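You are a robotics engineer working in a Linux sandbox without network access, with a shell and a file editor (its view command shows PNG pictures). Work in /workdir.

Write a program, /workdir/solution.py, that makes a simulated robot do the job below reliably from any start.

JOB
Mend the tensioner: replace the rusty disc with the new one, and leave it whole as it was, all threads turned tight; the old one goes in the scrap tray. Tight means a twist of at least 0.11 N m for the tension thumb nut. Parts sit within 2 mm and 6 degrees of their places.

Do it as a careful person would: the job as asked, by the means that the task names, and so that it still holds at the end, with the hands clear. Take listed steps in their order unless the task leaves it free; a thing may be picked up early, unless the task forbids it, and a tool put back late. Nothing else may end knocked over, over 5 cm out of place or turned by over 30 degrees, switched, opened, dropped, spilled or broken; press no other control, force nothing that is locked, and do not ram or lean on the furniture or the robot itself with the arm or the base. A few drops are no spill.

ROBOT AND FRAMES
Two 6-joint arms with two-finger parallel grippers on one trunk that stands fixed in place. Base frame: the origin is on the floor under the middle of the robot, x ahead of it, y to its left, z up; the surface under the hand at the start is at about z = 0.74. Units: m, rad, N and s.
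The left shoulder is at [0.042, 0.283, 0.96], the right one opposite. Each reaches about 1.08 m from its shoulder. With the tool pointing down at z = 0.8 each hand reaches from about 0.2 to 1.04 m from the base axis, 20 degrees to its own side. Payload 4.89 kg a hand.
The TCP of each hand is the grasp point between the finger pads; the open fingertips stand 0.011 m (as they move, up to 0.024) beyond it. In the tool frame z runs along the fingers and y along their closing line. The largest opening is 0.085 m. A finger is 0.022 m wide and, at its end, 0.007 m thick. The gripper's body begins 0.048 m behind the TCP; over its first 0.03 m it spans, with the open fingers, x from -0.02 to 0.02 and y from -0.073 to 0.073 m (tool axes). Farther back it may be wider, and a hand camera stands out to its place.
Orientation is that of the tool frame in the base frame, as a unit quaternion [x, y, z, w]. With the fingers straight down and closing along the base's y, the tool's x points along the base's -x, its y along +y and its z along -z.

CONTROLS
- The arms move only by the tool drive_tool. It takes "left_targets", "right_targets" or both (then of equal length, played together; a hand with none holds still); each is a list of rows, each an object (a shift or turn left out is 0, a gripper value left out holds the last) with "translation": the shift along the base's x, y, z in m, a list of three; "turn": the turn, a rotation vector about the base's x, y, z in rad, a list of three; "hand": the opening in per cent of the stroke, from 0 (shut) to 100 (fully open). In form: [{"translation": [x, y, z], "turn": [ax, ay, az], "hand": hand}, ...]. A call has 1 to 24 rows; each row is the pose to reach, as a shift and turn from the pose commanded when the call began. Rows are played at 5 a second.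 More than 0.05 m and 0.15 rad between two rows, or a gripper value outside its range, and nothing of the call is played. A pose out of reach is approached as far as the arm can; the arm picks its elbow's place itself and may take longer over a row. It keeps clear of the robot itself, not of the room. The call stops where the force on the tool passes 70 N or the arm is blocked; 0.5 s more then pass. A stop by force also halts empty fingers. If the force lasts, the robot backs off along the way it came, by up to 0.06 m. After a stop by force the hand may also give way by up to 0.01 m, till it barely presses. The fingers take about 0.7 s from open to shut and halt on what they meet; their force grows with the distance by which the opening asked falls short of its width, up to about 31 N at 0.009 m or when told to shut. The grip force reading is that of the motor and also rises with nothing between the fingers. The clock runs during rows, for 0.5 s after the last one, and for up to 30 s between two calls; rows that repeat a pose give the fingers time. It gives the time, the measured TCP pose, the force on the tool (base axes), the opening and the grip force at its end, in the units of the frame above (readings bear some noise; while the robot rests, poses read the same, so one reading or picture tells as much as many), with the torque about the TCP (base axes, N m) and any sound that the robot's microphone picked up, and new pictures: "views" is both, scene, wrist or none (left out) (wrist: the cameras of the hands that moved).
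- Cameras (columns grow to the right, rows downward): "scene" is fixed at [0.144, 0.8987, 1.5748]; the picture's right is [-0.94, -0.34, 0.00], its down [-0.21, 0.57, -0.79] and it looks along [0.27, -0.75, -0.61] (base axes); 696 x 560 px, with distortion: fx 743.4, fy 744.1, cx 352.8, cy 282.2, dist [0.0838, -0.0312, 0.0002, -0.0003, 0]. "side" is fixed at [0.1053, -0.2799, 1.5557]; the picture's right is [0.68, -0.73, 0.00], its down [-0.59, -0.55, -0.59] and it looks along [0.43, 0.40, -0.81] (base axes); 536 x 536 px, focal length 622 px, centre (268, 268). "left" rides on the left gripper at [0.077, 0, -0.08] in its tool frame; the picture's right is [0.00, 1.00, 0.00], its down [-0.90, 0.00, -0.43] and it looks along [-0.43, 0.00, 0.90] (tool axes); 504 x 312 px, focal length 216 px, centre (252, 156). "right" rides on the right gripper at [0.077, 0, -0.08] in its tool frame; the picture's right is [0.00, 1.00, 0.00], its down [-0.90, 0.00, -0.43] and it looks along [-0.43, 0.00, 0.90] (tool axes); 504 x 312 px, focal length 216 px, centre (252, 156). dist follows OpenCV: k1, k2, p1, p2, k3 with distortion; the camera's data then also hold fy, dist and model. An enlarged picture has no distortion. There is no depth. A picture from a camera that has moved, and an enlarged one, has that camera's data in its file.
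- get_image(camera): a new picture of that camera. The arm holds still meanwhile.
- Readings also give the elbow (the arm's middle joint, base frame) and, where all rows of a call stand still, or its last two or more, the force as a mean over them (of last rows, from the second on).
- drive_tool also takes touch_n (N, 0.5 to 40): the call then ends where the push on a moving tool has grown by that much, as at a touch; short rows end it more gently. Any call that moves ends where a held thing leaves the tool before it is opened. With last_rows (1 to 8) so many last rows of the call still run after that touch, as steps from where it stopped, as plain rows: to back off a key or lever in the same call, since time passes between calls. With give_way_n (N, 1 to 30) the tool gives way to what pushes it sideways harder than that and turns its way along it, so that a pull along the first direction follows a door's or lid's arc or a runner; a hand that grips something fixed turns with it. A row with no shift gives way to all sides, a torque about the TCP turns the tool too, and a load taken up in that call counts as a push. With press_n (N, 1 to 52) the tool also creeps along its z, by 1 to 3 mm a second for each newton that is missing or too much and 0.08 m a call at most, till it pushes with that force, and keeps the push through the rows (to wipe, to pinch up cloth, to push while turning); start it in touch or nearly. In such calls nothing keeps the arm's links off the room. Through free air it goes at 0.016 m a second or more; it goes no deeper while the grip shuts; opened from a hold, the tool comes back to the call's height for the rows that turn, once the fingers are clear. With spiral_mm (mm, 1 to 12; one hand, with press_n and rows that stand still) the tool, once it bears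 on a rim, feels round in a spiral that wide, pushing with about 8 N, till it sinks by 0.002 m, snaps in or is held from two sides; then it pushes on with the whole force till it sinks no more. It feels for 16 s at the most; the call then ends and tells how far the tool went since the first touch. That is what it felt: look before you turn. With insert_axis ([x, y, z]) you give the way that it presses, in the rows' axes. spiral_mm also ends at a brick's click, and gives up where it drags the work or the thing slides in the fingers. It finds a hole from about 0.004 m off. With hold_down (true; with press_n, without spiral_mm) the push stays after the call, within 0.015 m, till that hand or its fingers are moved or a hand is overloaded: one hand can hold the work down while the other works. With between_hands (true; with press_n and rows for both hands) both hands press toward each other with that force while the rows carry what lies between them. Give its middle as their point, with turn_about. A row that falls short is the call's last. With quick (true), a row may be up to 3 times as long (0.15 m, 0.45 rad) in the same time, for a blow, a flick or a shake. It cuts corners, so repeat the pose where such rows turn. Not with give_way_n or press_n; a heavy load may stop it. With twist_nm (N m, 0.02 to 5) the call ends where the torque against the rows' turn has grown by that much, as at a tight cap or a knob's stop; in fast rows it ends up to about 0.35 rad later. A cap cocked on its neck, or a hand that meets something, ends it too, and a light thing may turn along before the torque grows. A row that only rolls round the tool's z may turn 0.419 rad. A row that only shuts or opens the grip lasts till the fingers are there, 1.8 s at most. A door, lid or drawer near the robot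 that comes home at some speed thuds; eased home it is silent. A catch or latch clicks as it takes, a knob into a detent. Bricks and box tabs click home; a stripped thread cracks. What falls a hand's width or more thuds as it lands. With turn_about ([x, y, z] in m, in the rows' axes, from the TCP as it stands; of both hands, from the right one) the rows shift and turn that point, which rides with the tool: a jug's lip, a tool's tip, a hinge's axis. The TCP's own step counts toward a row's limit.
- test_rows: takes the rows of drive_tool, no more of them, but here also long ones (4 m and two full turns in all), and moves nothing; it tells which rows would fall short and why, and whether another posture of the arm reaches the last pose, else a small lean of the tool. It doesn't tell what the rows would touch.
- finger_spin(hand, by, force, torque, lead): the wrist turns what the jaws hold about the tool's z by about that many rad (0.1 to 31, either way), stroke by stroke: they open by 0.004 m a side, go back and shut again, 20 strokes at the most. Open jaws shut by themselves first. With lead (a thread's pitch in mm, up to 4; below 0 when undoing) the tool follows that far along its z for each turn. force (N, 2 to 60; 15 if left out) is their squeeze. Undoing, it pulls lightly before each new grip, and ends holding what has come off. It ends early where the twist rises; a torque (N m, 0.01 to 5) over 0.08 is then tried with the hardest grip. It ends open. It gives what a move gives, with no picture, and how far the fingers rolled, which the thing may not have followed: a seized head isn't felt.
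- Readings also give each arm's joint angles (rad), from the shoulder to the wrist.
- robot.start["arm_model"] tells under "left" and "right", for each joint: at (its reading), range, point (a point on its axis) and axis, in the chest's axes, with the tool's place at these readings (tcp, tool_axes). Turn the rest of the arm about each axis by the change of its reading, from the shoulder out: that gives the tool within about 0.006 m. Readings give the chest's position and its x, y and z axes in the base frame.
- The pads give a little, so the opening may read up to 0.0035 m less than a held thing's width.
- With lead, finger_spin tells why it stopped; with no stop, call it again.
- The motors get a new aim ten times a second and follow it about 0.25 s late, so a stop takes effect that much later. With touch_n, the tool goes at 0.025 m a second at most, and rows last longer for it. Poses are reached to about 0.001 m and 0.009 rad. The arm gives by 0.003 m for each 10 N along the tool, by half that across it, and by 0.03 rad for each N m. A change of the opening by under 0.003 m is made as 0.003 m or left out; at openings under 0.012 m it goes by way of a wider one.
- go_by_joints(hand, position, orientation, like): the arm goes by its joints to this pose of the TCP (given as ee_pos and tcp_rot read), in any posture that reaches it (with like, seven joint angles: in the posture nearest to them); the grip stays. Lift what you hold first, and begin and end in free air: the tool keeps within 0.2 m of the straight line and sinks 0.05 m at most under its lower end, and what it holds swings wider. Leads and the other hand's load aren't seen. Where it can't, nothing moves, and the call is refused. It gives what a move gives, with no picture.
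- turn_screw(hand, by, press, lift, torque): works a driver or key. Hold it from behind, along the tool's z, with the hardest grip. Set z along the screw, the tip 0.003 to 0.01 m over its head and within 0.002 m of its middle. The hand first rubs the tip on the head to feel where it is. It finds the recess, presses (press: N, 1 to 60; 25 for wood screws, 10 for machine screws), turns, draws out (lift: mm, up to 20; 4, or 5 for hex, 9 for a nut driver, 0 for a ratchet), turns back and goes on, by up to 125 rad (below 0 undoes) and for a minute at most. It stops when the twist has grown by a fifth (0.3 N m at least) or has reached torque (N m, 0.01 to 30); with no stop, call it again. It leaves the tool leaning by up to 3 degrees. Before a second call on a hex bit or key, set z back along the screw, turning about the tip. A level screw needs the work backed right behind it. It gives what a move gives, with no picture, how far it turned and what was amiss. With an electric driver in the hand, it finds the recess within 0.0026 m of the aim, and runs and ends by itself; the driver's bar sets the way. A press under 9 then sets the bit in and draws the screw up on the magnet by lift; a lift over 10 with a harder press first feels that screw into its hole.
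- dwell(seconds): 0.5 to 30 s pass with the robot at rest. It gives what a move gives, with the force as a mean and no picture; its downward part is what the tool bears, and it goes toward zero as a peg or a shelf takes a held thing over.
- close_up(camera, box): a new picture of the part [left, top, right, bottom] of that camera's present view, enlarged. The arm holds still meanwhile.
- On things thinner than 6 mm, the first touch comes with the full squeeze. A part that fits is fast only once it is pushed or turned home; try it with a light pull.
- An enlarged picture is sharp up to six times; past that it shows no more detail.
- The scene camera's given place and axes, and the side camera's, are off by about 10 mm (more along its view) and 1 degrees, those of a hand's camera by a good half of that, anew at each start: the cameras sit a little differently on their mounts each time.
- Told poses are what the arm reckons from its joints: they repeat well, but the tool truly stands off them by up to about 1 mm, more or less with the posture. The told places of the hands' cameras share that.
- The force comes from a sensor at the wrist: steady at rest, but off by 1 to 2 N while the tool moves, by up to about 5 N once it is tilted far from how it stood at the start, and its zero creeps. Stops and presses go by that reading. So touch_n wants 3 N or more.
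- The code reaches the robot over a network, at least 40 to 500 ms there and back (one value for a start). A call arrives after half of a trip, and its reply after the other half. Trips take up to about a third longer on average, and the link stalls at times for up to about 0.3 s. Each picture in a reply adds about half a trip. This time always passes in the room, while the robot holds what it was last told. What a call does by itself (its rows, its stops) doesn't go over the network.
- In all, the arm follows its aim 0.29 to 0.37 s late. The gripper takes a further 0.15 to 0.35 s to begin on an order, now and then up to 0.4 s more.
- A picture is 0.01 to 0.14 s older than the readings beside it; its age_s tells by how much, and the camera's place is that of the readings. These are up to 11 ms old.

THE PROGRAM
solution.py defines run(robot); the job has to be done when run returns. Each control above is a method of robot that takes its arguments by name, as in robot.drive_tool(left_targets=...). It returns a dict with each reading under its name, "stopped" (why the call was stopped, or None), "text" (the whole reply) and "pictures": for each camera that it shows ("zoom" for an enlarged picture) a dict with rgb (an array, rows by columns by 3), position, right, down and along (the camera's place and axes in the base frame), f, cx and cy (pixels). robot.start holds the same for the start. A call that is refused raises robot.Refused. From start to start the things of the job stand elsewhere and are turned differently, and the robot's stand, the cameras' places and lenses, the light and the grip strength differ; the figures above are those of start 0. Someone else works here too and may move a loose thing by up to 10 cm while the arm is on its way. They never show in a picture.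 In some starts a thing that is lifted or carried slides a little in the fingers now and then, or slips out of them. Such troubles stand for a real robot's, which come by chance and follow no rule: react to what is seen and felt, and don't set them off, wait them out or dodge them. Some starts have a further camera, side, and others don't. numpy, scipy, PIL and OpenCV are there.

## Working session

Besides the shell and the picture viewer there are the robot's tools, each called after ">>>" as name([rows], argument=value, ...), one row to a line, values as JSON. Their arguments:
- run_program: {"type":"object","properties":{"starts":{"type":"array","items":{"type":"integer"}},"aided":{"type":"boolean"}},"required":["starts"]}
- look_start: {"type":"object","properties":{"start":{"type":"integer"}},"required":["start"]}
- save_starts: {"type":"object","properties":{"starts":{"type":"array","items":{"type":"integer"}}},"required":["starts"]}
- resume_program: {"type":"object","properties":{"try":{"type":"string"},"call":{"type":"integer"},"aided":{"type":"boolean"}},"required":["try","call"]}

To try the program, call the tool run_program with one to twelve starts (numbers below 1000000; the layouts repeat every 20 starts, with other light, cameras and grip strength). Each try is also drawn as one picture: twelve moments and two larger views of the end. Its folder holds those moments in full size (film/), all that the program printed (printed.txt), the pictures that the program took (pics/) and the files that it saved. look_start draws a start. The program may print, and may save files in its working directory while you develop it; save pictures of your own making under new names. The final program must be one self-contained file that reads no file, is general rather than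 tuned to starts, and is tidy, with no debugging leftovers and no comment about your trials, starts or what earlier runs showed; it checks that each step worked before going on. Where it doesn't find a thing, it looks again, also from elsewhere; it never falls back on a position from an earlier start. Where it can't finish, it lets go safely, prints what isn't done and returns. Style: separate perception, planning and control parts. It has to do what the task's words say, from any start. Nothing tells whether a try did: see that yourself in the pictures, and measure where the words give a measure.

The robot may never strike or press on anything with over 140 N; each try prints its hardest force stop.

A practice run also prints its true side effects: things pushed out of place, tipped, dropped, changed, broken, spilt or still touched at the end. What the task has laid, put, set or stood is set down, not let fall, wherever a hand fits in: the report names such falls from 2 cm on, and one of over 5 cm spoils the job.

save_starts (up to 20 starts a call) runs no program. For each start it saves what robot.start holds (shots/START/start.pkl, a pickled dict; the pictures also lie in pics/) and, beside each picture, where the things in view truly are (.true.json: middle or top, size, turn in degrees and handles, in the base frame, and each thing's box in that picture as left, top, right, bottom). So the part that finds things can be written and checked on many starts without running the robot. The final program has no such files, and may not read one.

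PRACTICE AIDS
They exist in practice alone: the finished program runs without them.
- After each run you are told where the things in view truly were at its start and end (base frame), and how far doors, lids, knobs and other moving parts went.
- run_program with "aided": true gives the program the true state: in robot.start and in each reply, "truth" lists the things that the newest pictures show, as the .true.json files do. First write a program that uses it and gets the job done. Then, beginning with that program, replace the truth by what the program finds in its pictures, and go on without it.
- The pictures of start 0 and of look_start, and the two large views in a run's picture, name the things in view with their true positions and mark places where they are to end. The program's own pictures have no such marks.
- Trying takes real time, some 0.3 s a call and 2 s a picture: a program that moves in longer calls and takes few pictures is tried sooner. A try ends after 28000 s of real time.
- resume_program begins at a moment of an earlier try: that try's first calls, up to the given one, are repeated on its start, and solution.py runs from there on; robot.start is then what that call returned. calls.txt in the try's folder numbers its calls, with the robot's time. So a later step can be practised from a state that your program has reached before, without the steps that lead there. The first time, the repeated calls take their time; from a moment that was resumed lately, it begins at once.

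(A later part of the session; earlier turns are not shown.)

View /workdir/dev/m1.png

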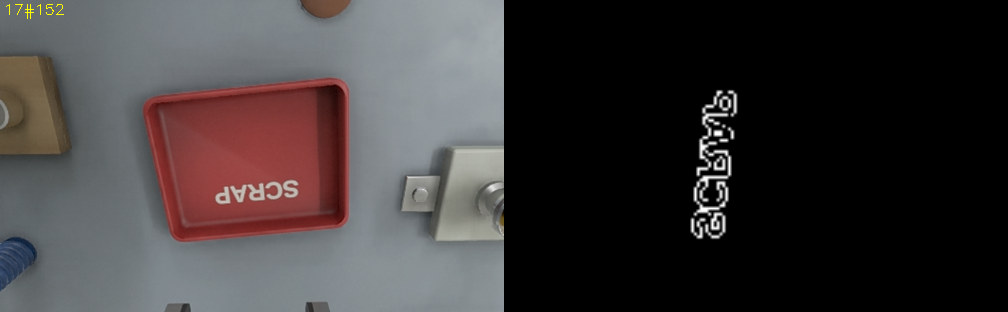

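```bash
cd /workdir && awk '/rusty_disc_in_tray/{f=1} f' runs/022_start17/log.txt | grep -v "close_ " | cut -c1-150 | sed -e 's/ T-\?0\.[0-9]*//' -e 's/drive_ //' -e 's/stopped in row.*hand)//' | sed -n 1,44p
```

```text
* rusty_disc_in_tray -> False
* scrap raised Dropped('a part slipped from the fingers')
  #153 t286.4 [0.6199, -0.1027, 0.8894] j0.576 w0.0387 F[0.5, 0.6, 0.6]   
  #154 t287.8 [0.6199, -0.1027, 0.8894] j-0.002 w0.0387 F[-0.1, 0.9, 0.7]   
  #155 t290.7 [0.5642, 0.1141, 1.0994] j0.321 w0.0851 F[0.3, 0.6, 1.0]   
* changed_spots -> [[464.7, 191.8, 750.8] [503.4, 146.6, 750.8] [453.1, 149.8, 750.8] [494.9, 105.7, 750.8] [629.8, 93.2, 750.8] [502.2, -59.5, 750.8]
  #157 t293.9 [0.5324, -0.0598, 0.8894] j0.595 w0.0851 F[0.7, 0.6, 0.5]   
* find_flat_part rusty disc -> [502.2, -63.0, 740.0]
  #159 t296.6 [0.5023, -0.0627, 0.8694] j0.625 w0.0392 F[0.5, 0.9, 0.5]   
  #160 t301.5 [0.5029, -0.0629, 0.8145] j0.625 w0.0387 F[0.2, 0.8, 0.4] {'touch_n': 4}  
  #161 t306.4 [0.5023, -0.0627, 0.7618] j0.625 w0.0392 F[1.1, 0.9, 1.1] {'touch_n': 4} : touch 
  #162 t307.8 [0.5022, -0.0627, 0.763] j0.625 w0.0392 F[1.0, 1.1, 0.6]   
  #163 t309.8 [0.5022, -0.0627, 0.7633] j0.625 w0.0301 F[1.1, 1.1, 1.5]   
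  #164 t311.4 [0.5021, -0.0623, 0.807] j0.625 w0.0 F[0.6, 0.6, 0.3]  : the held thing left the tool 
* take_from_bench raised Dropped('a part slipped from the fingers')
* retrieve raised Dropped('a part slipped from the fingers')
  #165 t313.2 [0.5022, -0.0624, 0.8071] j0.625 w0.0387 F[0.6, 0.6, 0.2]   
  #166 t315.2 [0.5022, -0.0623, 0.8693] j0.625 w0.0387 F[1.1, 0.2, 0.1]   
  #167 t316.6 [0.5022, -0.0623, 0.8693] j-0.003 w0.0387 F[1.0, 0.4, 0.5]   
  #168 t319.4 [0.5648, 0.1148, 1.1001] j0.311 w0.0851 F[0.3, 0.5, 0.4]   
* changed_spots -> [[464.7, 192.5, 750.8] [502.2, 146.8, 750.8] [453.5, 149.8, 750.8] [494.8, 97.9, 750.8] [629.5, 92.8, 750.8] [503.7, -66.2, 750.8]]
  #170 t322.7 [0.5332, -0.0671, 0.8885] j0.599 w0.0851 F[1.2, 0.4, 0.5]   
* find_flat_part rusty disc -> [502.2, -70.7, 740.0]
  #172 t325.4 [0.5028, -0.0705, 0.8694] j0.63 w0.0387 F[1.0, 0.8, 0.5]   
  #173 t330.2 [0.5026, -0.0707, 0.8149] j0.63 w0.0387 F[0.8, 0.5, 1.3] {'touch_n': 4}  
  #174 t335.2 [0.5025, -0.0708, 0.762] j0.63 w0.0387 F[0.6, 0.9, 1.0] {'touch_n': 4} : touch 
  #175 t336.6 [0.5025, -0.071, 0.7629] j0.63 w0.0387 F[0.5, 0.8, 0.6]   
  #176 t338.2 [0.5025, -0.071, 0.763] j0.639 w0.0301 F[0.6, 0.6, 1.1]   
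  #177 t340.6 [0.502, -0.0704, 0.8693] j0.639 w0.0301 F[1.3, 0.4, 0.0]   
* take_from_bench rusty disc -> None
* retrieve rusty disc -> None
  #178 t342.6 [0.6233, -0.1026, 0.8889] j0.579 w0.0301 F[1.1, 0.4, 0.5]   
* find_tray -> [593.5, -102.8, 744.0]
  #180 t344.9 [0.5935, -0.1029, 0.7989] j0.602 w0.0 F[1.1, 0.6, 0.8]  : the held thing left the tool 
* scrap raised Dropped('a part slipped from the fingers')
  #181 t346.7 [0.5936, -0.1028, 0.7989] j0.6 w0.0387 F[1.0, 0.8, 0.7]   
  #182 t348.7 [0.5935, -0.1024, 0.8698] j0.6 w0.0387 F[0.9, 0.4, 0.3]   
  #183 t350.1 [0.5935, -0.1024, 0.8696] j0.0 w0.0387 F[1.3, 0.3, 0.3]   
  #184 t352.9 [0.5647, 0.1144, 1.0995] j0.316 w0.0851 F[1.3, -0.1, 0.4]   
* changed_spots -> [[464.7, 191.8, 750.8] [503.0, 146.8, 750.8] [453.2, 149.8, 750.8] [631.2, 112.3, 750.8] [495.5, 96.5, 750.8] [627.0, 74.9, 750.8] 
  #186 t356.4 [0.6398, -0.0648, 0.8893] j0.518 w0.0851 F[0.9, 0.5, 0.1]   
* find_flat_part rusty disc -> [609.2, -68.2, 745.0]
  #188 t359.1 [0.6092, -0.0678, 0.8694] j0.545 w0.0387 F[0.8, 0.0, 0.3]   
  #189 t364.0 [0.6092, -0.0681, 0.8144] j0.545 w0.0387 F[1.0, 0.2, 0.7] {'touch_n': 4}  
```

```bash
cd /workdir && ls dev runs | head -80 && wc -l dev/prog.py && sed -n 1,380p dev/prog.py
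```

```text
dev:
__pycache__
aided.py
ana.py
audit.py
build.py
ed.py
g.py
h.py
hooks.py
inj_drop.py
inj_err.py
inj_move.py
inj_post.py
lib.py
m1.png
m2.png
m3.png
mont.py
mounts.pkl
per.py
pk.py
prog.py
prog_v1.py
prog_v2.py
r.py
x_drops.py
x_slip.py

runs:
002_start0
003_start0
004_start0
005_start0
006_start0
007_start1
007_start2
008_start3
009_start4
010_start10
010_start3
010_start4
010_start5
010_start6
010_start7
010_start8
010_start9
011_start20
011_start31
012_start26
012_start32
012_start33
012_start34
012_start35
012_start36
012_start37
012_start38
012_start39
012_start41
013_start1006
013_start2015
013_start30013
013_start400019
013_start42
013_start43
013_start44
013_start45
013_start47
013_start48
013_start49
013_start50
014_start20
014_start26
014_start31
014_start33
014_start38
014_start44
015_start33
015_start44
016_start21
1093 dev/prog.py
"""Mend the tensioner: swap its rusty disc for the new one.

The left arm takes the faulty post apart, parks the sound parts on the peg block, lays the
rusty disc in the scrap tray, rebuilds the post with the new disc and tightens the thumb nut.
All places come from the hand camera, whose mounting is first calibrated on the two nuts.

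Lengths are in metres unless marked mm. Heights refer to a bench top at TABLE_Z; the arm
feels the real level and makes up for the difference.
"""

import itertools
from dataclasses import dataclass
from functools import partial

import cv2
import numpy as np
from scipy.optimize import least_squares
from scipy.spatial.transform import Rotation

# ======================================================================================
# What the things look like
# ======================================================================================

TABLE_Z = 0.74
POST_GAP = 0.068
STUD_TOP = 0.8155
NUT_TOP = 0.823
PITCH = 0.001
TIGHT_TWIST = 0.18
NUT_PROFILE = ((11.8, 0), (13, -1.2), (13, -12.8), (11.8, -14))  # radius, height in mm

BLOCK_SIZE = np.array([0.1396, 0.0917])
BLOCK_TOP = 0.7508
BOSS_RADIUS = 0.008
BOSS_TOP = 0.762
PIN_TOP = 0.770
PEGS = np.array([(-45, -24, 0), (0, 24, 0), (0, -24, 0), (45, 24, 0), (45, -24, 0)]) / 1000
NO_PEG = np.array([-45, 24, 0]) / 1000

TRAY_SIZE = np.array([0.110, 0.085])
TRAY_FLOOR = 0.744


@dataclass(frozen=True)
class Part:
    """A ring-shaped part, standing the way it does on the post."""

    name: str
    diameter: float
    seat: float  # height of its underside on the post
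    ledge: float  # height down to which the fingertips can go beside it on the post
    edges: tuple  # circles seen on it in the hand: radius and height in mm, visible side


DOME_EDGES = ((4.1, 4.6, "all"), (15, 2.7, "both"), (15, 0, "near"))
NUT = Part("thumb nut", 0.026, 0.809, 0.800, ((4.05, 14, "all"), (13, 12.8, "far"), (13, 1, "near")))
SPRING = Part("spring", 0.016, 0.791, 0.7924, ((3.6, 18, "all"), (8, 18, "both"), (8, 1.4, "near"), (8, 0.1, "near")))
WASHER = Part("washer", 0.024, 0.785, 0.7858, ((4.13, 6, "all"), (12, 6, "both"), (12, 0.9, "near")))
UPPER_DISC = Part("upper disc", 0.030, 0.7805, 0.7800, ((4.13, 4.5, "all"), (15, 4.5, "both"), (15, 1.9, "near")))
RUSTY_DISC = Part("rusty disc", 0.030, 0.776, 0.768, ((4.1, 4.6, "all"), (15, 2.4, "far"), (15, 0, "near")))
NEW_DISC = Part("new disc", 0.030, 0.776, 0.768, DOME_EDGES)


class Unfinished(Exception):
    """The job cannot go on."""


class Dropped(Unfinished):
    """A part has left the fingers at a place where it does not belong."""

    def __init__(self, place):
        super().__init__("a part slipped from the fingers")
        self.place = place


# ======================================================================================
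# Geometry
# ======================================================================================


def vec(x=0.0, y=0.0, z=0.0):
    return np.array([x, y, z], float)


def at_height(point, z):
    return vec(point[0], point[1], z)


def turn(x=0.0, y=0.0, z=0.0):
    """The matrix of a rotation vector."""
    return Rotation.from_rotvec([x, y, z]).as_matrix()


def rotvec(matrix):
    return Rotation.from_matrix(matrix).as_rotvec()


def distance(a, b):
    """Level distance between two points."""
    return np.linalg.norm((a - b)[:2])


UPRIGHT = np.eye(3)
DOWN = turn(y=np.pi)


@dataclass
class Pose:
    pos: np.ndarray
    rot: np.ndarray

    def apply(self, points):
        return points @ self.rot.T + self.pos

    def undo(self, points):
        return (points - self.pos) @ self.rot

    def then(self, inner):
        return Pose(self.apply(inner.pos), self.rot @ inner.rot)

    def inverse(self):
        return Pose(-self.pos @ self.rot, self.rot.T)


# Outlines are arrays of strokes: a point on an edge and a second one a little way along it.


def ring(radius, z, count=60):
    angle = np.linspace(0, 2 * np.pi, count, endpoint=False)[:, None] + [0, 0.01]
    return np.stack([radius * np.cos(angle), radius * np.sin(angle), np.full_like(angle, z)], -1)


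def rectangle(size, z, count=24):
    run = np.linspace(-0.46, 0.46, count)[:, None] + [0, 0.001]
    side = np.full_like(run, 0.5)
    edges = ((run, -side), (side, run), (-run, side), (-side, -run))
    return np.concatenate([np.stack([a * size[0], b * size[1], np.full_like(run, z)], -1) for a, b in edges])


def lathe(profile):
    return np.concatenate([ring(radius / 1000, z / 1000) for radius, z in profile])


def grid(half, step):
    ticks = np.arange(-half, half + step / 2, step)
    return np.array(list(itertools.product(ticks, ticks, [0.0])))


# ======================================================================================
# Perception: pictures and edge fitting
# ======================================================================================


class View:
    """A picture of the hand camera with the poses from which it was taken."""

    def __init__(self, picture, tool, mount):
        self.tool = tool
        self.camera = tool.then(mount)
        self.size = np.array(picture["rgb"].shape[1::-1])
        self.focal = picture["f"]
        self.centre = np.array([picture["cx"], picture["cy"]]) - 0.5
        self.lab = cv2.cvtColor(picture["rgb"].astype(np.float32) / 255, cv2.COLOR_RGB2Lab)
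        soft = cv2.GaussianBlur(self.lab * np.float32([1, 2, 2]), (0, 0), 0.9)
        self.gradient = [cv2.Sobel(soft, -1, dx, 1 - dx, scale=0.125) for dx in (1, 0)]

    def project(self, points, mount=None):
        local = (self.tool.then(mount) if mount else self.camera).undo(points)
        return self.centre + self.focal * local[..., :2] / np.maximum(local[..., 2:], 1e-3)

    def inside(self, pixels, margin=1):
        return np.all((pixels >= margin) & (pixels <= self.size - 1 - margin), axis=-1)

    def colour(self, points):
        return sample(self.lab, self.project(points))

    def change(self, pixels, normals):
        """The colour's rate of change across edges."""
        return sum(sample(slope, pixels) * normals[..., k, None] for k, slope in enumerate(self.gradient))


class TopDown:
    """A view redrawn as a map of one level plane."""

    def __init__(self, view, z, step=0.001, centre=vec(0.58, 0.05), half=0.45):
        self.step = step
        self.origin = at_height(centre, z) - vec(half, half)
        cells = np.arange(int(2 * half / step))
        pixels = view.project(self.point(np.stack(np.meshgrid(cells, cells), -1)))
        self.lab = sample(view.lab, pixels)
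        self.seen = view.inside(pixels)

    def point(self, cells):
        return self.origin + np.insert(np.multiply(cells, self.step), 2, 0.0, axis=-1)

    def blobs(self, mask, narrowest):
        """Yield the middle, side lengths and heading of each patch, with its holes filled."""
        mask = cv2.morphologyEx((mask & self.seen).astype(np.uint8), cv2.MORPH_CLOSE, self.brush(0.003))
        for hole in cv2.findContours(mask, cv2.RETR_LIST, cv2.CHAIN_APPROX_SIMPLE)[0]:
            if cv2.contourArea(hole) * self.step**2 < 0.011**2:
                cv2.fillPoly(mask, [hole], 1)
        mask = cv2.morphologyEx(mask, cv2.MORPH_OPEN, self.brush(narrowest))
        for contour in cv2.findContours(mask, cv2.RETR_EXTERNAL, cv2.CHAIN_APPROX_SIMPLE)[0]:
            middle, sides, angle = cv2.minAreaRect(contour)
            yield self.point(middle), np.sort(sides)[::-1] * self.step, np.radians(angle + 90 * (sides[0] < sides[1]))

    def brush(self, diameter):
        return cv2.getStructuringElement(cv2.MORPH_ELLIPSE, (int(diameter / self.step) | 1,) * 2)


def sample(image, pixels):
    table = pixels.reshape(-1, pixels.shape[-2], 2).astype(np.float32)
    return cv2.remap(image, table, None, cv2.INTER_LINEAR).reshape(*pixels.shape[:-1], -1)


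def tint(lab):
    """Redness and yellowness, independent of the brightness."""
    return np.moveaxis(lab[..., 1:] / (lab[..., :1] + 16), -1, 0)


def is_wood(lab, palest):
    red, yellow = tint(lab)
    return (yellow > palest) & (red > -0.12) & (red < 0.9 * yellow)


def is_red(lab):
    red, yellow = tint(lab)
    return (red > 0.45) & (red > 1.15 * yellow)


def normals_of(pixels):
    along = pixels[..., 1, :] - pixels[..., 0, :]
    return along[..., ::-1] * [1, -1] / np.linalg.norm(along, axis=-1, keepdims=True)


def silhouette(view, strokes, pose):
    """The strokes of a convex thing that lie on its outline in the view."""
    pixels = view.project(pose.apply(strokes[:, 0])).astype(np.float32)
    hull = cv2.convexHull(pixels)
    return strokes[[cv2.pointPolygonTest(hull, pixel, True) < 0.05 for pixel in pixels.tolist()]]


def sweep(view, strokes, shifts, dark=False):
    """The score and the shift that lays the strokes best on edges (of a dark thing)."""
    change = view.change(view.project(strokes[:, 0] + shifts[:, None]), normals_of(view.project(strokes)))
    strength = np.maximum(-change[..., 0], 0) if dark else np.linalg.norm(change, axis=-1)
    score = np.mean(strength / (strength + 2.5), axis=1)
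    return score.max(), shifts[score.argmax()]


def snap(view, pixels, reach):
    """For each stroke: the nearest strong edge across it, its normal and its weight."""
    normals = normals_of(pixels)
    steps = np.arange(-reach, reach + 0.25, 0.5)
    line = pixels[:, :1] + steps[:, None] * normals[:, None]
    strength = np.linalg.norm(view.change(line, normals[:, None]), axis=-1)
    inner = strength[:, 1:-1]
    peak = (inner >= strength[:, :-2]) & (inner > strength[:, 2:])
    best = np.argmax(peak * np.sqrt(inner) * (1 - 0.6 * np.abs(steps[1:-1]) / reach), axis=1) + 1
    before, top, after = (strength[np.arange(len(best)), best + k] for k in (-1, 0, 1))
    shift = steps[best] + np.clip(0.25 * (after - before) / np.maximum(2 * top - before - after, 1e-6), -0.5, 0.5)
    weight = peak.any(axis=1) * view.inside(pixels[:, 0], reach) * top**2 / (top**2 + 1.5**2)
    return pixels[:, 0] + shift[:, None] * normals, normals, weight


def fit_edges(views, model, guess, spread, reaches=(4, 3, 2.5, 2)):
    """Fit model(params), the strokes' pixels in each view, to the edges near them.

    Returns the parameters and the share of the strokes that found an edge.
    """
    guess, spread = np.array(guess, float), np.array(spread, float)
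    params = guess.copy()
    for reach in reaches:
        found = [snap(view, pixels, reach) for view, pixels in zip(views, model(params))]
        edges, normals, weight = map(np.concatenate, zip(*found))

        def misfit(trial):
            return np.sum((np.concatenate(model(trial))[:, 0] - edges) * normals, axis=1)

        slope = np.stack([misfit(params + step / 1000) - misfit(params) for step in np.diag(spread)], 1) * 1000
        for _ in range(5):
            error = misfit(params)
            pull = slope.T * weight / (1 + (4 * error / reach) ** 2) / 0.6**2
            params -= spread * np.linalg.solve(pull @ slope + np.eye(len(guess)), pull @ error + (params - guess) / spread)
    return params, np.mean(weight * (np.abs(misfit(params)) < 1.2))


# ======================================================================================
# Perception: the things of the job
# ======================================================================================


def find_nut_pair(view):
    """Rough tops of two dark knobs, a post gap apart and with brass under them, or None."""
    top = TopDown(view, NUT_TOP - 0.005)
    light = cv2.GaussianBlur(top.lab[..., 0], (0, 0), 1.0) / np.percentile(view.lab[..., 0], 70)
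    plain = ~is_red(top.lab) & ~is_wood(top.lab, 0.27)

    def has_brass_under(knob):
        _, yellow = tint(view.colour(at_height(knob, WASHER.seat + 0.004) + grid(0.016, 0.001)))
        return np.percentile(yellow, 95) > np.median(tint(view.lab)[1]) + 0.2

    knobs = []
    for darkness in (0.45, 0.6, 0.75):
        for middle, sides, _ in top.blobs(plain & (light < darkness), 0.018):
            if np.all(sides < [0.05, 0.036]) and all(distance(middle, knob) > 0.012 for knob in knobs) and has_brass_under(middle):
                knobs.append(at_height(middle, NUT_TOP))
        for pair in itertools.combinations(knobs, 2):
            if abs(distance(*pair) - POST_GAP) < 0.012:
                return np.array(pair)
    return None


def spot_nut(view, guess):
    """Where the top of a nut seems to be, searching round a guess and along the line of sight."""
    strokes = silhouette(view, lathe(NUT_PROFILE), Pose(guess, UPRIGHT)) + guess
    ray = (view.camera.pos - guess) / (view.camera.pos - guess)[2]
    shifts = grid(0.022, 0.0008)
    trials = [(*sweep(view, strokes + ray * rise, shifts, dark=True), rise) for rise in np.arange(-0.024, 0.025, 0.004)]
    _, shift, rise = max(trials, key=lambda trial: trial[0])
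    return guess + shift + ray * rise


def calibrate(views, mount, nuts):
    """Solve for the camera's mount and both nuts' tops at once; also returns the fit's quality."""

    def unpack(params):
        return Pose(mount.pos + params[:3], turn(*params[3:6]) @ mount.rot), np.insert(params[6:].reshape(2, 2), 2, NUT_TOP, axis=1)

    def centre_misfit(params):
        trial, tops = unpack(params)
        errors = [view.project(tops + middle, trial) - seen for view, seen in zip(views, centres)]
        return np.r_[np.ravel(errors) / 2, (params - guess) / spread]

    def model(params):
        trial, tops = unpack(params)
        return [view.project(np.concatenate([a + tops[0], b + tops[1]]), trial) for view, (a, b) in zip(views, outlines)]

    guess = np.r_[np.zeros(6), nuts[:, :2].ravel()]
    spread = np.repeat([0.01, 0.015, 0.02], [3, 3, 4])
    middle = vec(z=-0.007)
    for view in views:
        view.camera = view.tool.then(mount)
    centres = [view.project(np.array([spot_nut(view, nut) for nut in nuts]) + middle) for view in views]
    rough = least_squares(centre_misfit, guess, loss="soft_l1", x_scale=spread).x
    outlines = [[silhouette(view, lathe(NUT_PROFILE), Pose(nut, UPRIGHT)) for nut in nuts] for view in views]
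    params, quality = fit_edges(views, model, rough, spread, (6, 5, 4, 3, 2.5))
    return (*unpack(params), quality)


def find_rusty_post(view, posts):
    """The one of two posts whose lower disc has a clearly browner rim, or None."""

    def brownness(post):
        rim = ring(RUSTY_DISC.diameter / 2, 0.0013)[:, 0]
        toward = at_height(view.camera.pos - post, 0)
        facing = rim @ toward > 0.7 * np.linalg.norm(toward) * RUSTY_DISC.diameter / 2
        return np.median(sum(tint(view.colour(rim[facing] + at_height(post, RUSTY_DISC.seat)))))

    scores = [brownness(post) for post in posts]
    return posts[np.argmax(scores)] if np.ptp(scores) > 0.15 else None


def find_tray(view):
    """The middle of the scrap tray's floor, or None."""
    top = TopDown(view, 0.758, 0.0015)
    for middle, sides, _ in top.blobs(is_red(top.lab), 0.004):
        if np.all(np.abs(sides - TRAY_SIZE) < 0.016):
            return at_height(middle, TRAY_FLOOR)
    return None


def rusty_disc_in_tray(view, tray):
    """Whether a ring of the disc's size on the tray's floor is brown rather than red or white."""
    top = TopDown(view, TRAY_FLOOR + 0.003, centre=tray, half=0.055)
    red, yellow = tint(top.lab)
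    red_share = red / np.median(red)
    brown = (red_share > 0.15) & (red_share < 0.6) & (yellow > 0.5 * red) & top.seen
    face = top.brush(0.026) - np.pad(top.brush(0.012), 7)
    return cv2.filter2D(brown.astype(np.float32), -1, face / face.sum()).max() > 0.65
```

```bash
cd /workdir && sed -n 380,760p dev/prog.py
```

```text
    return cv2.filter2D(brown.astype(np.float32), -1, face / face.sum()).max() > 0.65


def find_block(view):
    """The rough pose of the peg block, or None."""
    top = TopDown(view, BLOCK_TOP, 0.0015)
    for palest in (0.16, 0.27, 0.06):
        for middle, sides, heading in top.blobs(is_wood(top.lab, palest), 0.004):
            if np.all(np.abs(sides - BLOCK_SIZE) < 0.014):
                ways = [Pose(at_height(middle, 0), turn(z=yaw)) for yaw in (heading, heading + np.pi)]
                return min(ways, key=lambda way: unevenness(view, at_height(way.apply(NO_PEG), BOSS_TOP)))
    return None


def unevenness(view, point):
    patch = view.project(point + grid(0.011, 0.0007))
    return np.mean([np.linalg.norm(sample(slope, patch), axis=-1) for slope in view.gradient])


def fit_block(view, block, free_pegs):
    """Refine the block's pose on its outline and bare bosses; also returns the fit's quality."""
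    bosses = [ring(BOSS_RADIUS, BOSS_TOP, 24) + PEGS[peg] for peg in free_pegs]
    strokes = np.concatenate([rectangle(BLOCK_SIZE, BLOCK_TOP), *bosses])

    def pose(params):
        return Pose(block.pos + params[:3], turn(z=params[3]) @ block.rot)

    params, quality = fit_edges([view], lambda p: [view.project(pose(p).apply(strokes))], np.zeros(4), [0.002, 0.002, 0.0007, 0.03])
    return pose(params), quality


def find_new_disc(view, block):
    """The peg that has steel rather than wood round it, or None."""
    face = ring(0.0115, BOSS_TOP + 0.003)[:, 0]
    yellow = [np.median(tint(view.colour(block.apply(face + peg)))[1]) for peg in PEGS]
    return int(np.argmin(yellow)) if np.median(yellow) - min(yellow) > 0.14 else None


def held_strokes(part):
    """The part's edges that the hand camera sees between the fingers."""
    arcs = []
    for radius, z, side in part.edges:
        circle = ring(radius / 1000, z / 1000, 40 if side == "all" else 72)
        x, y = circle[:, 0, :2].T / (radius / 1000)
        free = np.abs(y) < 0.85
        arcs.append(circle if side == "all" else circle[free & {"near": x < 0, "far": x > 0, "both": True}[side]])
    return np.concatenate(arcs)


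def measure_held(view, part, depth):
    """The pose of the held part's underside in the tool frame, and the fit's quality."""
    strokes = held_strokes(part)

    def pose(params):
        return Pose(np.array(params[:3]), turn(y=params[3]) @ DOWN)

    def model(params):
        return [view.project(view.tool.then(pose(params)).apply(strokes))]

    across = view.tool.rot[:, 0]
    shifts = np.arange(-0.014, 0.014, 0.0002)[:, None] * across
    trials = []
    for z, tilt in itertools.product(depth + np.arange(-0.012, 0.009, 0.002), np.radians(np.arange(-24, 25, 4))):
        score, shift = sweep(view, view.tool.then(pose([0, 0, z, tilt])).apply(strokes), shifts)
        trials.append((score, [shift @ across, 0, z, tilt]))
    params, quality = fit_edges([view], model, max(trials)[1], [0.002, 0.001, 0.002, 0.05], (3, 2.5, 2, 2))
    return pose(params), quality


def held_right_way_up(view, part, depth):
    """Whether the held part looks as it does on the post, and not like a disc turned over."""
    quality = measure_held(view, part, depth)[1]
    turned_over = {NEW_DISC: UPPER_DISC, UPPER_DISC: NEW_DISC}.get(part, part)
    return quality > max(0.5, measure_held(view, turned_over, depth)[1] - 0.04)


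def changed_spots(before, after, centre):
    """The middles of part-sized patches in which two views from one pose differ."""
    old, new = (TopDown(view, BLOCK_TOP, 0.0015, centre, 0.27) for view in (before, after))
    lab = new.lab * np.median(old.lab[new.seen, 0] / (new.lab[new.seen, 0] + 0.1))
    play = new.brush(0.006)
    excess = np.maximum(lab - cv2.dilate(old.lab, play), cv2.erode(old.lab, play) - lab).clip(0)
    patches = new.blobs((np.linalg.norm(excess, axis=-1) > 6) & old.seen, 0.009)
    return [middle for middle, sides, _ in patches if np.all((sides > 0.014) & (sides < 0.07))]


def shows_on_pin(view, spot, pin):
    """Whether the line of sight to a spot passes through a part on a peg or post."""
    ray = (view.camera.pos - spot) / (view.camera.pos - spot)[2]
    return min(distance(spot + ray * (z - spot[2]), pin) for z in np.arange(BOSS_TOP, pin[2] + 0.01, 0.005)) < 0.012


def find_flat_part(view, part, near):
    """The underside of a part that lies flat near a point, or None."""
    strokes = np.concatenate([ring(radius / 1000, z / 1000, int(4 * radius)) for radius, z, _ in part.edges[:2]])
    shifts = grid(0.012, 0.0005)
    trials = [(*sweep(view, strokes + at_height(near, z), shifts), z) for z in np.arange(TABLE_Z, PIN_TOP, 0.005)]
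    score, shift, z = max(trials, key=lambda trial: trial[0])
    return at_height(near + shift, z) if score > 0.53 else None


# ======================================================================================
# Planning
# ======================================================================================

FINGERTIP = 0.0232  # reach of the fingertips beyond the tool point, round a part
FINGERTIP_NARROW = 0.0239
JAW_PLAY = 0.009
TRAVEL_Z = 0.87
PEG_HOVER_Z = 0.84
RIGHT_REST = vec(0.40, -0.50, 1.12)
LOOKOUTS = [vec(0.48, 0.05, 1.10), vec(0.60, 0.05, 1.10), vec(0.52, 0.25, 1.08), vec(0.50, -0.12, 1.08), vec(0.40, 0.10, 1.10)]
NUDGES = np.array([(0, 0, 0), (0, 0, 0), (1, 0, 0), (-1, 0, 0), (0, 1, 0), (0, -1, 0)]) / 1000


def pointing_down(yaw):
    return turn(z=yaw) @ DOWN


def calibration_poses(middle):
    """Two rounds of tool poses over the tensioner; the last one shows the discs' rims."""
    far = [Pose(at_height(middle, 0.96), pointing_down(yaw)) for yaw in (0, -1.3, 1.3)]
    near = [Pose(at_height(middle, 0.875), pointing_down(yaw)) for yaw in (1.3, -1.3)]
    return far, near + [Pose(at_height(middle, TRAVEL_Z) - vec(0.04), DOWN)]


def overhead(point):
    """The tool's place that puts the camera over a point, clear of a held part."""
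    return at_height(point, 0.89) + vec(0.03)


def overview(post):
    """The tool's place from which the camera sees the whole work round a post."""
    return at_height(post, 1.10) - vec(0.05)


def within_work(point, post):
    """Whether the hand can go over a point and keep clear of what stands behind the tensioner."""
    return point[0] < post[0] + 0.1 and distance(point, post) < 0.27


def lookouts_near(point):
    """Places to look from for a thing last seen at a point, the nearest first."""
    return [at_height(point, 0.96) + vec(x) for x in (-0.03, 0.07)] + LOOKOUTS


def peg_yaw(block):
    """The tool's yaw that closes the jaws diagonally to the rows of pegs."""
    return np.arctan2(block.rot[1, 0], block.rot[0, 0]) % (np.pi / 2) - np.pi / 4


def grip_depth(part, on_post):
    """How far beyond the tool point the part's underside is to lie when gripped."""
    clear_below = part.seat - part.ledge if on_post or part is SPRING else 0.003
    return FINGERTIP - min(clear_below, 0.003)


def tool_for(grip, point, yaw):
    """The tool pose that holds the part upright with its underside at a point."""
    return Pose(point, turn(z=yaw)).then(grip.inverse())


def lowest_underside(part, grip):
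    """How low the held part can go on the post before it is seated or the fingertips land."""
    return max(part.seat, part.ledge + FINGERTIP - grip.pos[2])


# ======================================================================================
# Control
# ======================================================================================

WRIST_LIMIT = 2.85


class Arm:
    """One arm with its gripper and camera."""

    def __init__(self, robot, side):
        self.robot, self.side = robot, side
        self.reply = robot.start
        self.level = 0.0
        self.aim = self.pose
        self.held_width = None
        self.lens = robot.start["pictures"][side]
        self.told_mount = self.mount = self.pose.inverse().then(self.camera_pose(self.lens))

    def reading(self, name):
        return self.reply[f"{self.side}_{name}"]

    @property
    def pose(self):
        return Pose(np.array(self.reading("ee_pos")) - vec(z=self.level), Rotation.from_quat(self.reading("tcp_rot")).as_matrix())

    @property
    def width(self):
        return self.reading("gripper_width")

    @property
    def wrist(self):
        return self.reading("joint angles")[-1]

    def raise_level(self, rise):
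        """Take in that the bench, and so the camera, stands higher than was assumed."""
        self.level += rise
        self.aim = Pose(self.aim.pos - vec(z=rise), self.aim.rot)
        self.mount = Pose(self.mount.pos - vec(z=rise), self.mount.rot)

    @staticmethod
    def camera_pose(picture):
        axes = np.transpose([picture["right"], picture["down"], picture["along"]])
        return Pose(np.array(picture["position"]), Rotation.from_matrix(axes).as_matrix())

    def look(self, points=None, margin=0.0):
        """A picture of the whole field, or enlarged to some points and a margin round them."""
        size = np.array(self.lens["rgb"].shape[1::-1])
        middle, half = size / 2, size / 2
        if points is not None:
            local = self.pose.then(self.mount).undo(np.atleast_2d(points))
            scale = self.lens["f"] / local[:, 2:]
            pixels = local[:, :2] * scale + [self.lens["cx"], self.lens["cy"]]
            low, high = (pixels - margin * scale).min(axis=0), (pixels + margin * scale).max(axis=0)
            half = half * np.clip(np.max((high - low) / size), 1 / 6, 1)
            middle = np.clip((low + high) / 2, half, size - half)
        reply = self.robot.close_up(camera=self.side, box=np.r_[middle - half, middle + half].astype(int).tolist())
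        self.reply = {**self.reply, **reply}
        picture = reply["pictures"]["zoom"]
        return View(picture, Pose(self.pose.pos, self.camera_pose(picture).rot @ self.told_mount.rot.T), self.mount)

    def drive(self, rows, **options):
        self.reply = self.robot.drive_tool(**{f"{self.side}_targets": rows}, **options)
        return self.reply["stopped"]

    def check_hold(self):
        if self.held_width and (self.width < self.held_width - 0.004 or "left the tool" in (self.reply["stopped"] or "")):
            self.held_width = None
            raise Dropped(self.pose.pos)

    def move(self, pos, rot=None, opening=None, step=0.04, touch=None):
        """Go in a straight line. With touch (N), returns whether a contact ended the move."""
        rot = self.aim.rot if rot is None else rot
        shift, spin = pos - self.aim.pos, rotvec(rot @ self.aim.rot.T)
        count = int(max(np.linalg.norm(shift) / step, np.linalg.norm(spin) / 0.14)) + 1
        if count > 22:
            halfway = self.aim.pos + shift / 2, turn(*spin / 2) @ self.aim.rot
            return self.move(*halfway, opening, step, touch) or self.move(pos, rot, opening, step, touch)
        shares = [k / count for k in range(1, count + 1)] + ([] if touch else [1])
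        jaws = {} if opening is None else {"hand": self.percent(opening)}
        rows = [{"translation": (shift * share).tolist(), "turn": (spin * share).tolist(), **jaws} for share in shares]
        stopped = self.drive(rows, **({"touch_n": touch} if touch else {}))
        reached = self.pose
        if not stopped:
            self.aim = Pose(pos + 0.3 * (reached.pos - pos), turn(*0.3 * rotvec(reached.rot @ rot.T)) @ rot)
        elif touch:
            self.aim = Pose(self.aim.pos + shift * ((reached.pos - self.aim.pos) @ shift) / (shift @ shift), rot)
        else:
            self.aim = reached
        self.check_hold()
        if stopped and not touch:
            raise Unfinished(f"the arm was stopped on its way: {stopped}")
        return bool(stopped)

    def rise_to(self, z):
        if self.aim.pos[2] < z - 0.002:
            self.move(at_height(self.aim.pos, z), step=0.02)

    def roll(self, angle, rise=0.0, pivot=None, **options):
        """Turn about the vertical, through the tool point or a pivot; returns why it stopped."""
        count = int(abs(angle) / (0.41 if pivot is None else 0.14)) + 1
        axis = -self.aim.rot[:, 2] if pivot is None else vec(z=1)
        shares = [k / count for k in range(1, count + 1)]
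        rows = [{"translation": (axis * rise * share).tolist(), "turn": (axis * angle * share).tolist()} for share in shares]
        if pivot is not None:
            options["turn_about"] = (pivot - self.aim.pos).tolist()
        stopped = self.drive(rows, **options)
        exact = not stopped and pivot is None
        self.aim = Pose(self.aim.pos + axis * rise, turn(*axis * angle) @ self.aim.rot) if exact else self.pose
        self.check_hold()
        return stopped

    def feel_for_hole(self):
        """Press down and circle until the held ring slips over the stud it bears on."""
        self.drive([{"translation": [0, 0, 0]}] * 3, press_n=10, spiral_mm=4, insert_axis=[0, 0, -1])
        self.aim = self.pose
        self.check_hold()

    def tighten(self, twist):
        """Turn a nut on, stroke by stroke; returns whether it took the twist."""
        self.held_width = None
        self.reply = self.robot.finger_spin(hand=self.side, by=14, lead=PITCH * 1000, force=20, torque=twist)
        self.aim = self.pose
        return "torque asked" in (self.reply["stopped"] or "")

    @staticmethod
    def percent(opening):
        return min(100.0, opening / 0.085 * 100)

    def open(self, opening):
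        self.held_width = None
        self.drive([{"hand": self.percent(opening)}])

    def grip(self, diameter):
        """Shut the jaws; returns whether they closed on something of that size."""
        self.drive([{"hand": 0}])
        fits = -0.0036 < self.width - diameter < 0.0015
        self.held_width = self.width if fits else None
        return fits


# ======================================================================================
# The job
# ======================================================================================


class Repair:
    """The steps of the job, each checked before the next."""

    def __init__(self, robot):
        self.arm = Arm(robot, "left")
        self.idle_arm = Arm(robot, "right")
        self.posts = self.post = self.block = self.tray = self.reference = None
        self.pegs = {}
        self.depth = FINGERTIP
        self.strokes = 0

    def steps(self):
        """Yield the name and the action of each step."""
        stack = (SPRING, WASHER, UPPER_DISC)
        yield "find the tensioner, the new disc and the tray", self.survey
        yield "take the thumb nut off", partial(self.carry, NUT, self.unscrew, self.park)
        for part in stack:
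            yield f"take the {part.name} off", partial(self.carry, part, self.take_from_post, self.park)
        yield "lay the rusty disc in the scrap tray", partial(self.carry, RUSTY_DISC, self.take_from_post, self.scrap)
        for part in (NEW_DISC, *reversed(stack)):
            yield f"fit the {part.name}", partial(self.carry, part, self.take_from_peg, self.fit)
        yield "start the thumb nut on its thread", partial(self.carry, NUT, self.take_from_peg, self.start_thread)
        yield "turn the thumb nut tight", self.screw_down

    # ---- finding things ----

    def seek(self, name, detect, lookouts):
        for lookout in lookouts:
            self.arm.rise_to(TRAVEL_Z)
            self.arm.move(lookout, DOWN)
            found = detect(self.arm.look())
            if found is not None:
                return found
        raise Unfinished(f"{name} was not found")

    def survey(self):
        self.idle_arm.move(RIGHT_REST)
        self.locate_post()
        self.reference = self.look_over()
        self.block = self.seek("the peg block", find_block, LOOKOUTS)
        self.tray = self.seek("the scrap tray", find_tray, LOOKOUTS)
        for _ in range(3):
            peg = find_new_disc(self.locate_block(), self.block)
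            if peg is not None:
                self.pegs[NEW_DISC] = peg
                return
            self.block = self.seek("the peg block", find_block, lookouts_near(self.block.pos))
        raise Unfinished("the new disc was not found")

    def look_over(self):
        self.arm.rise_to(TRAVEL_Z)
        self.arm.move(overview(self.post), DOWN, 0.085)
        return self.arm.look()

    def locate_post(self):
        """Calibrate the camera on the nuts, pick the post with the rusty disc and feel its height."""
        arm = self.arm
        for first in range(len(LOOKOUTS)):
            arm.mount = arm.told_mount
            nuts = self.seek("the tensioner", find_nut_pair, LOOKOUTS[first:])
            views = []
            for poses, margin in zip(calibration_poses(nuts.mean(axis=0)), (0.036, 0.02)):
                for pose in poses:
                    arm.move(pose.pos, pose.rot)
                    views.append(arm.look(np.r_[nuts, nuts - vec(z=0.04)], margin))
                arm.mount, nuts, quality = calibrate(views, arm.mount, nuts)
                if quality < 0.6 or abs(distance(*nuts) - POST_GAP) > 0.002:
                    break
```

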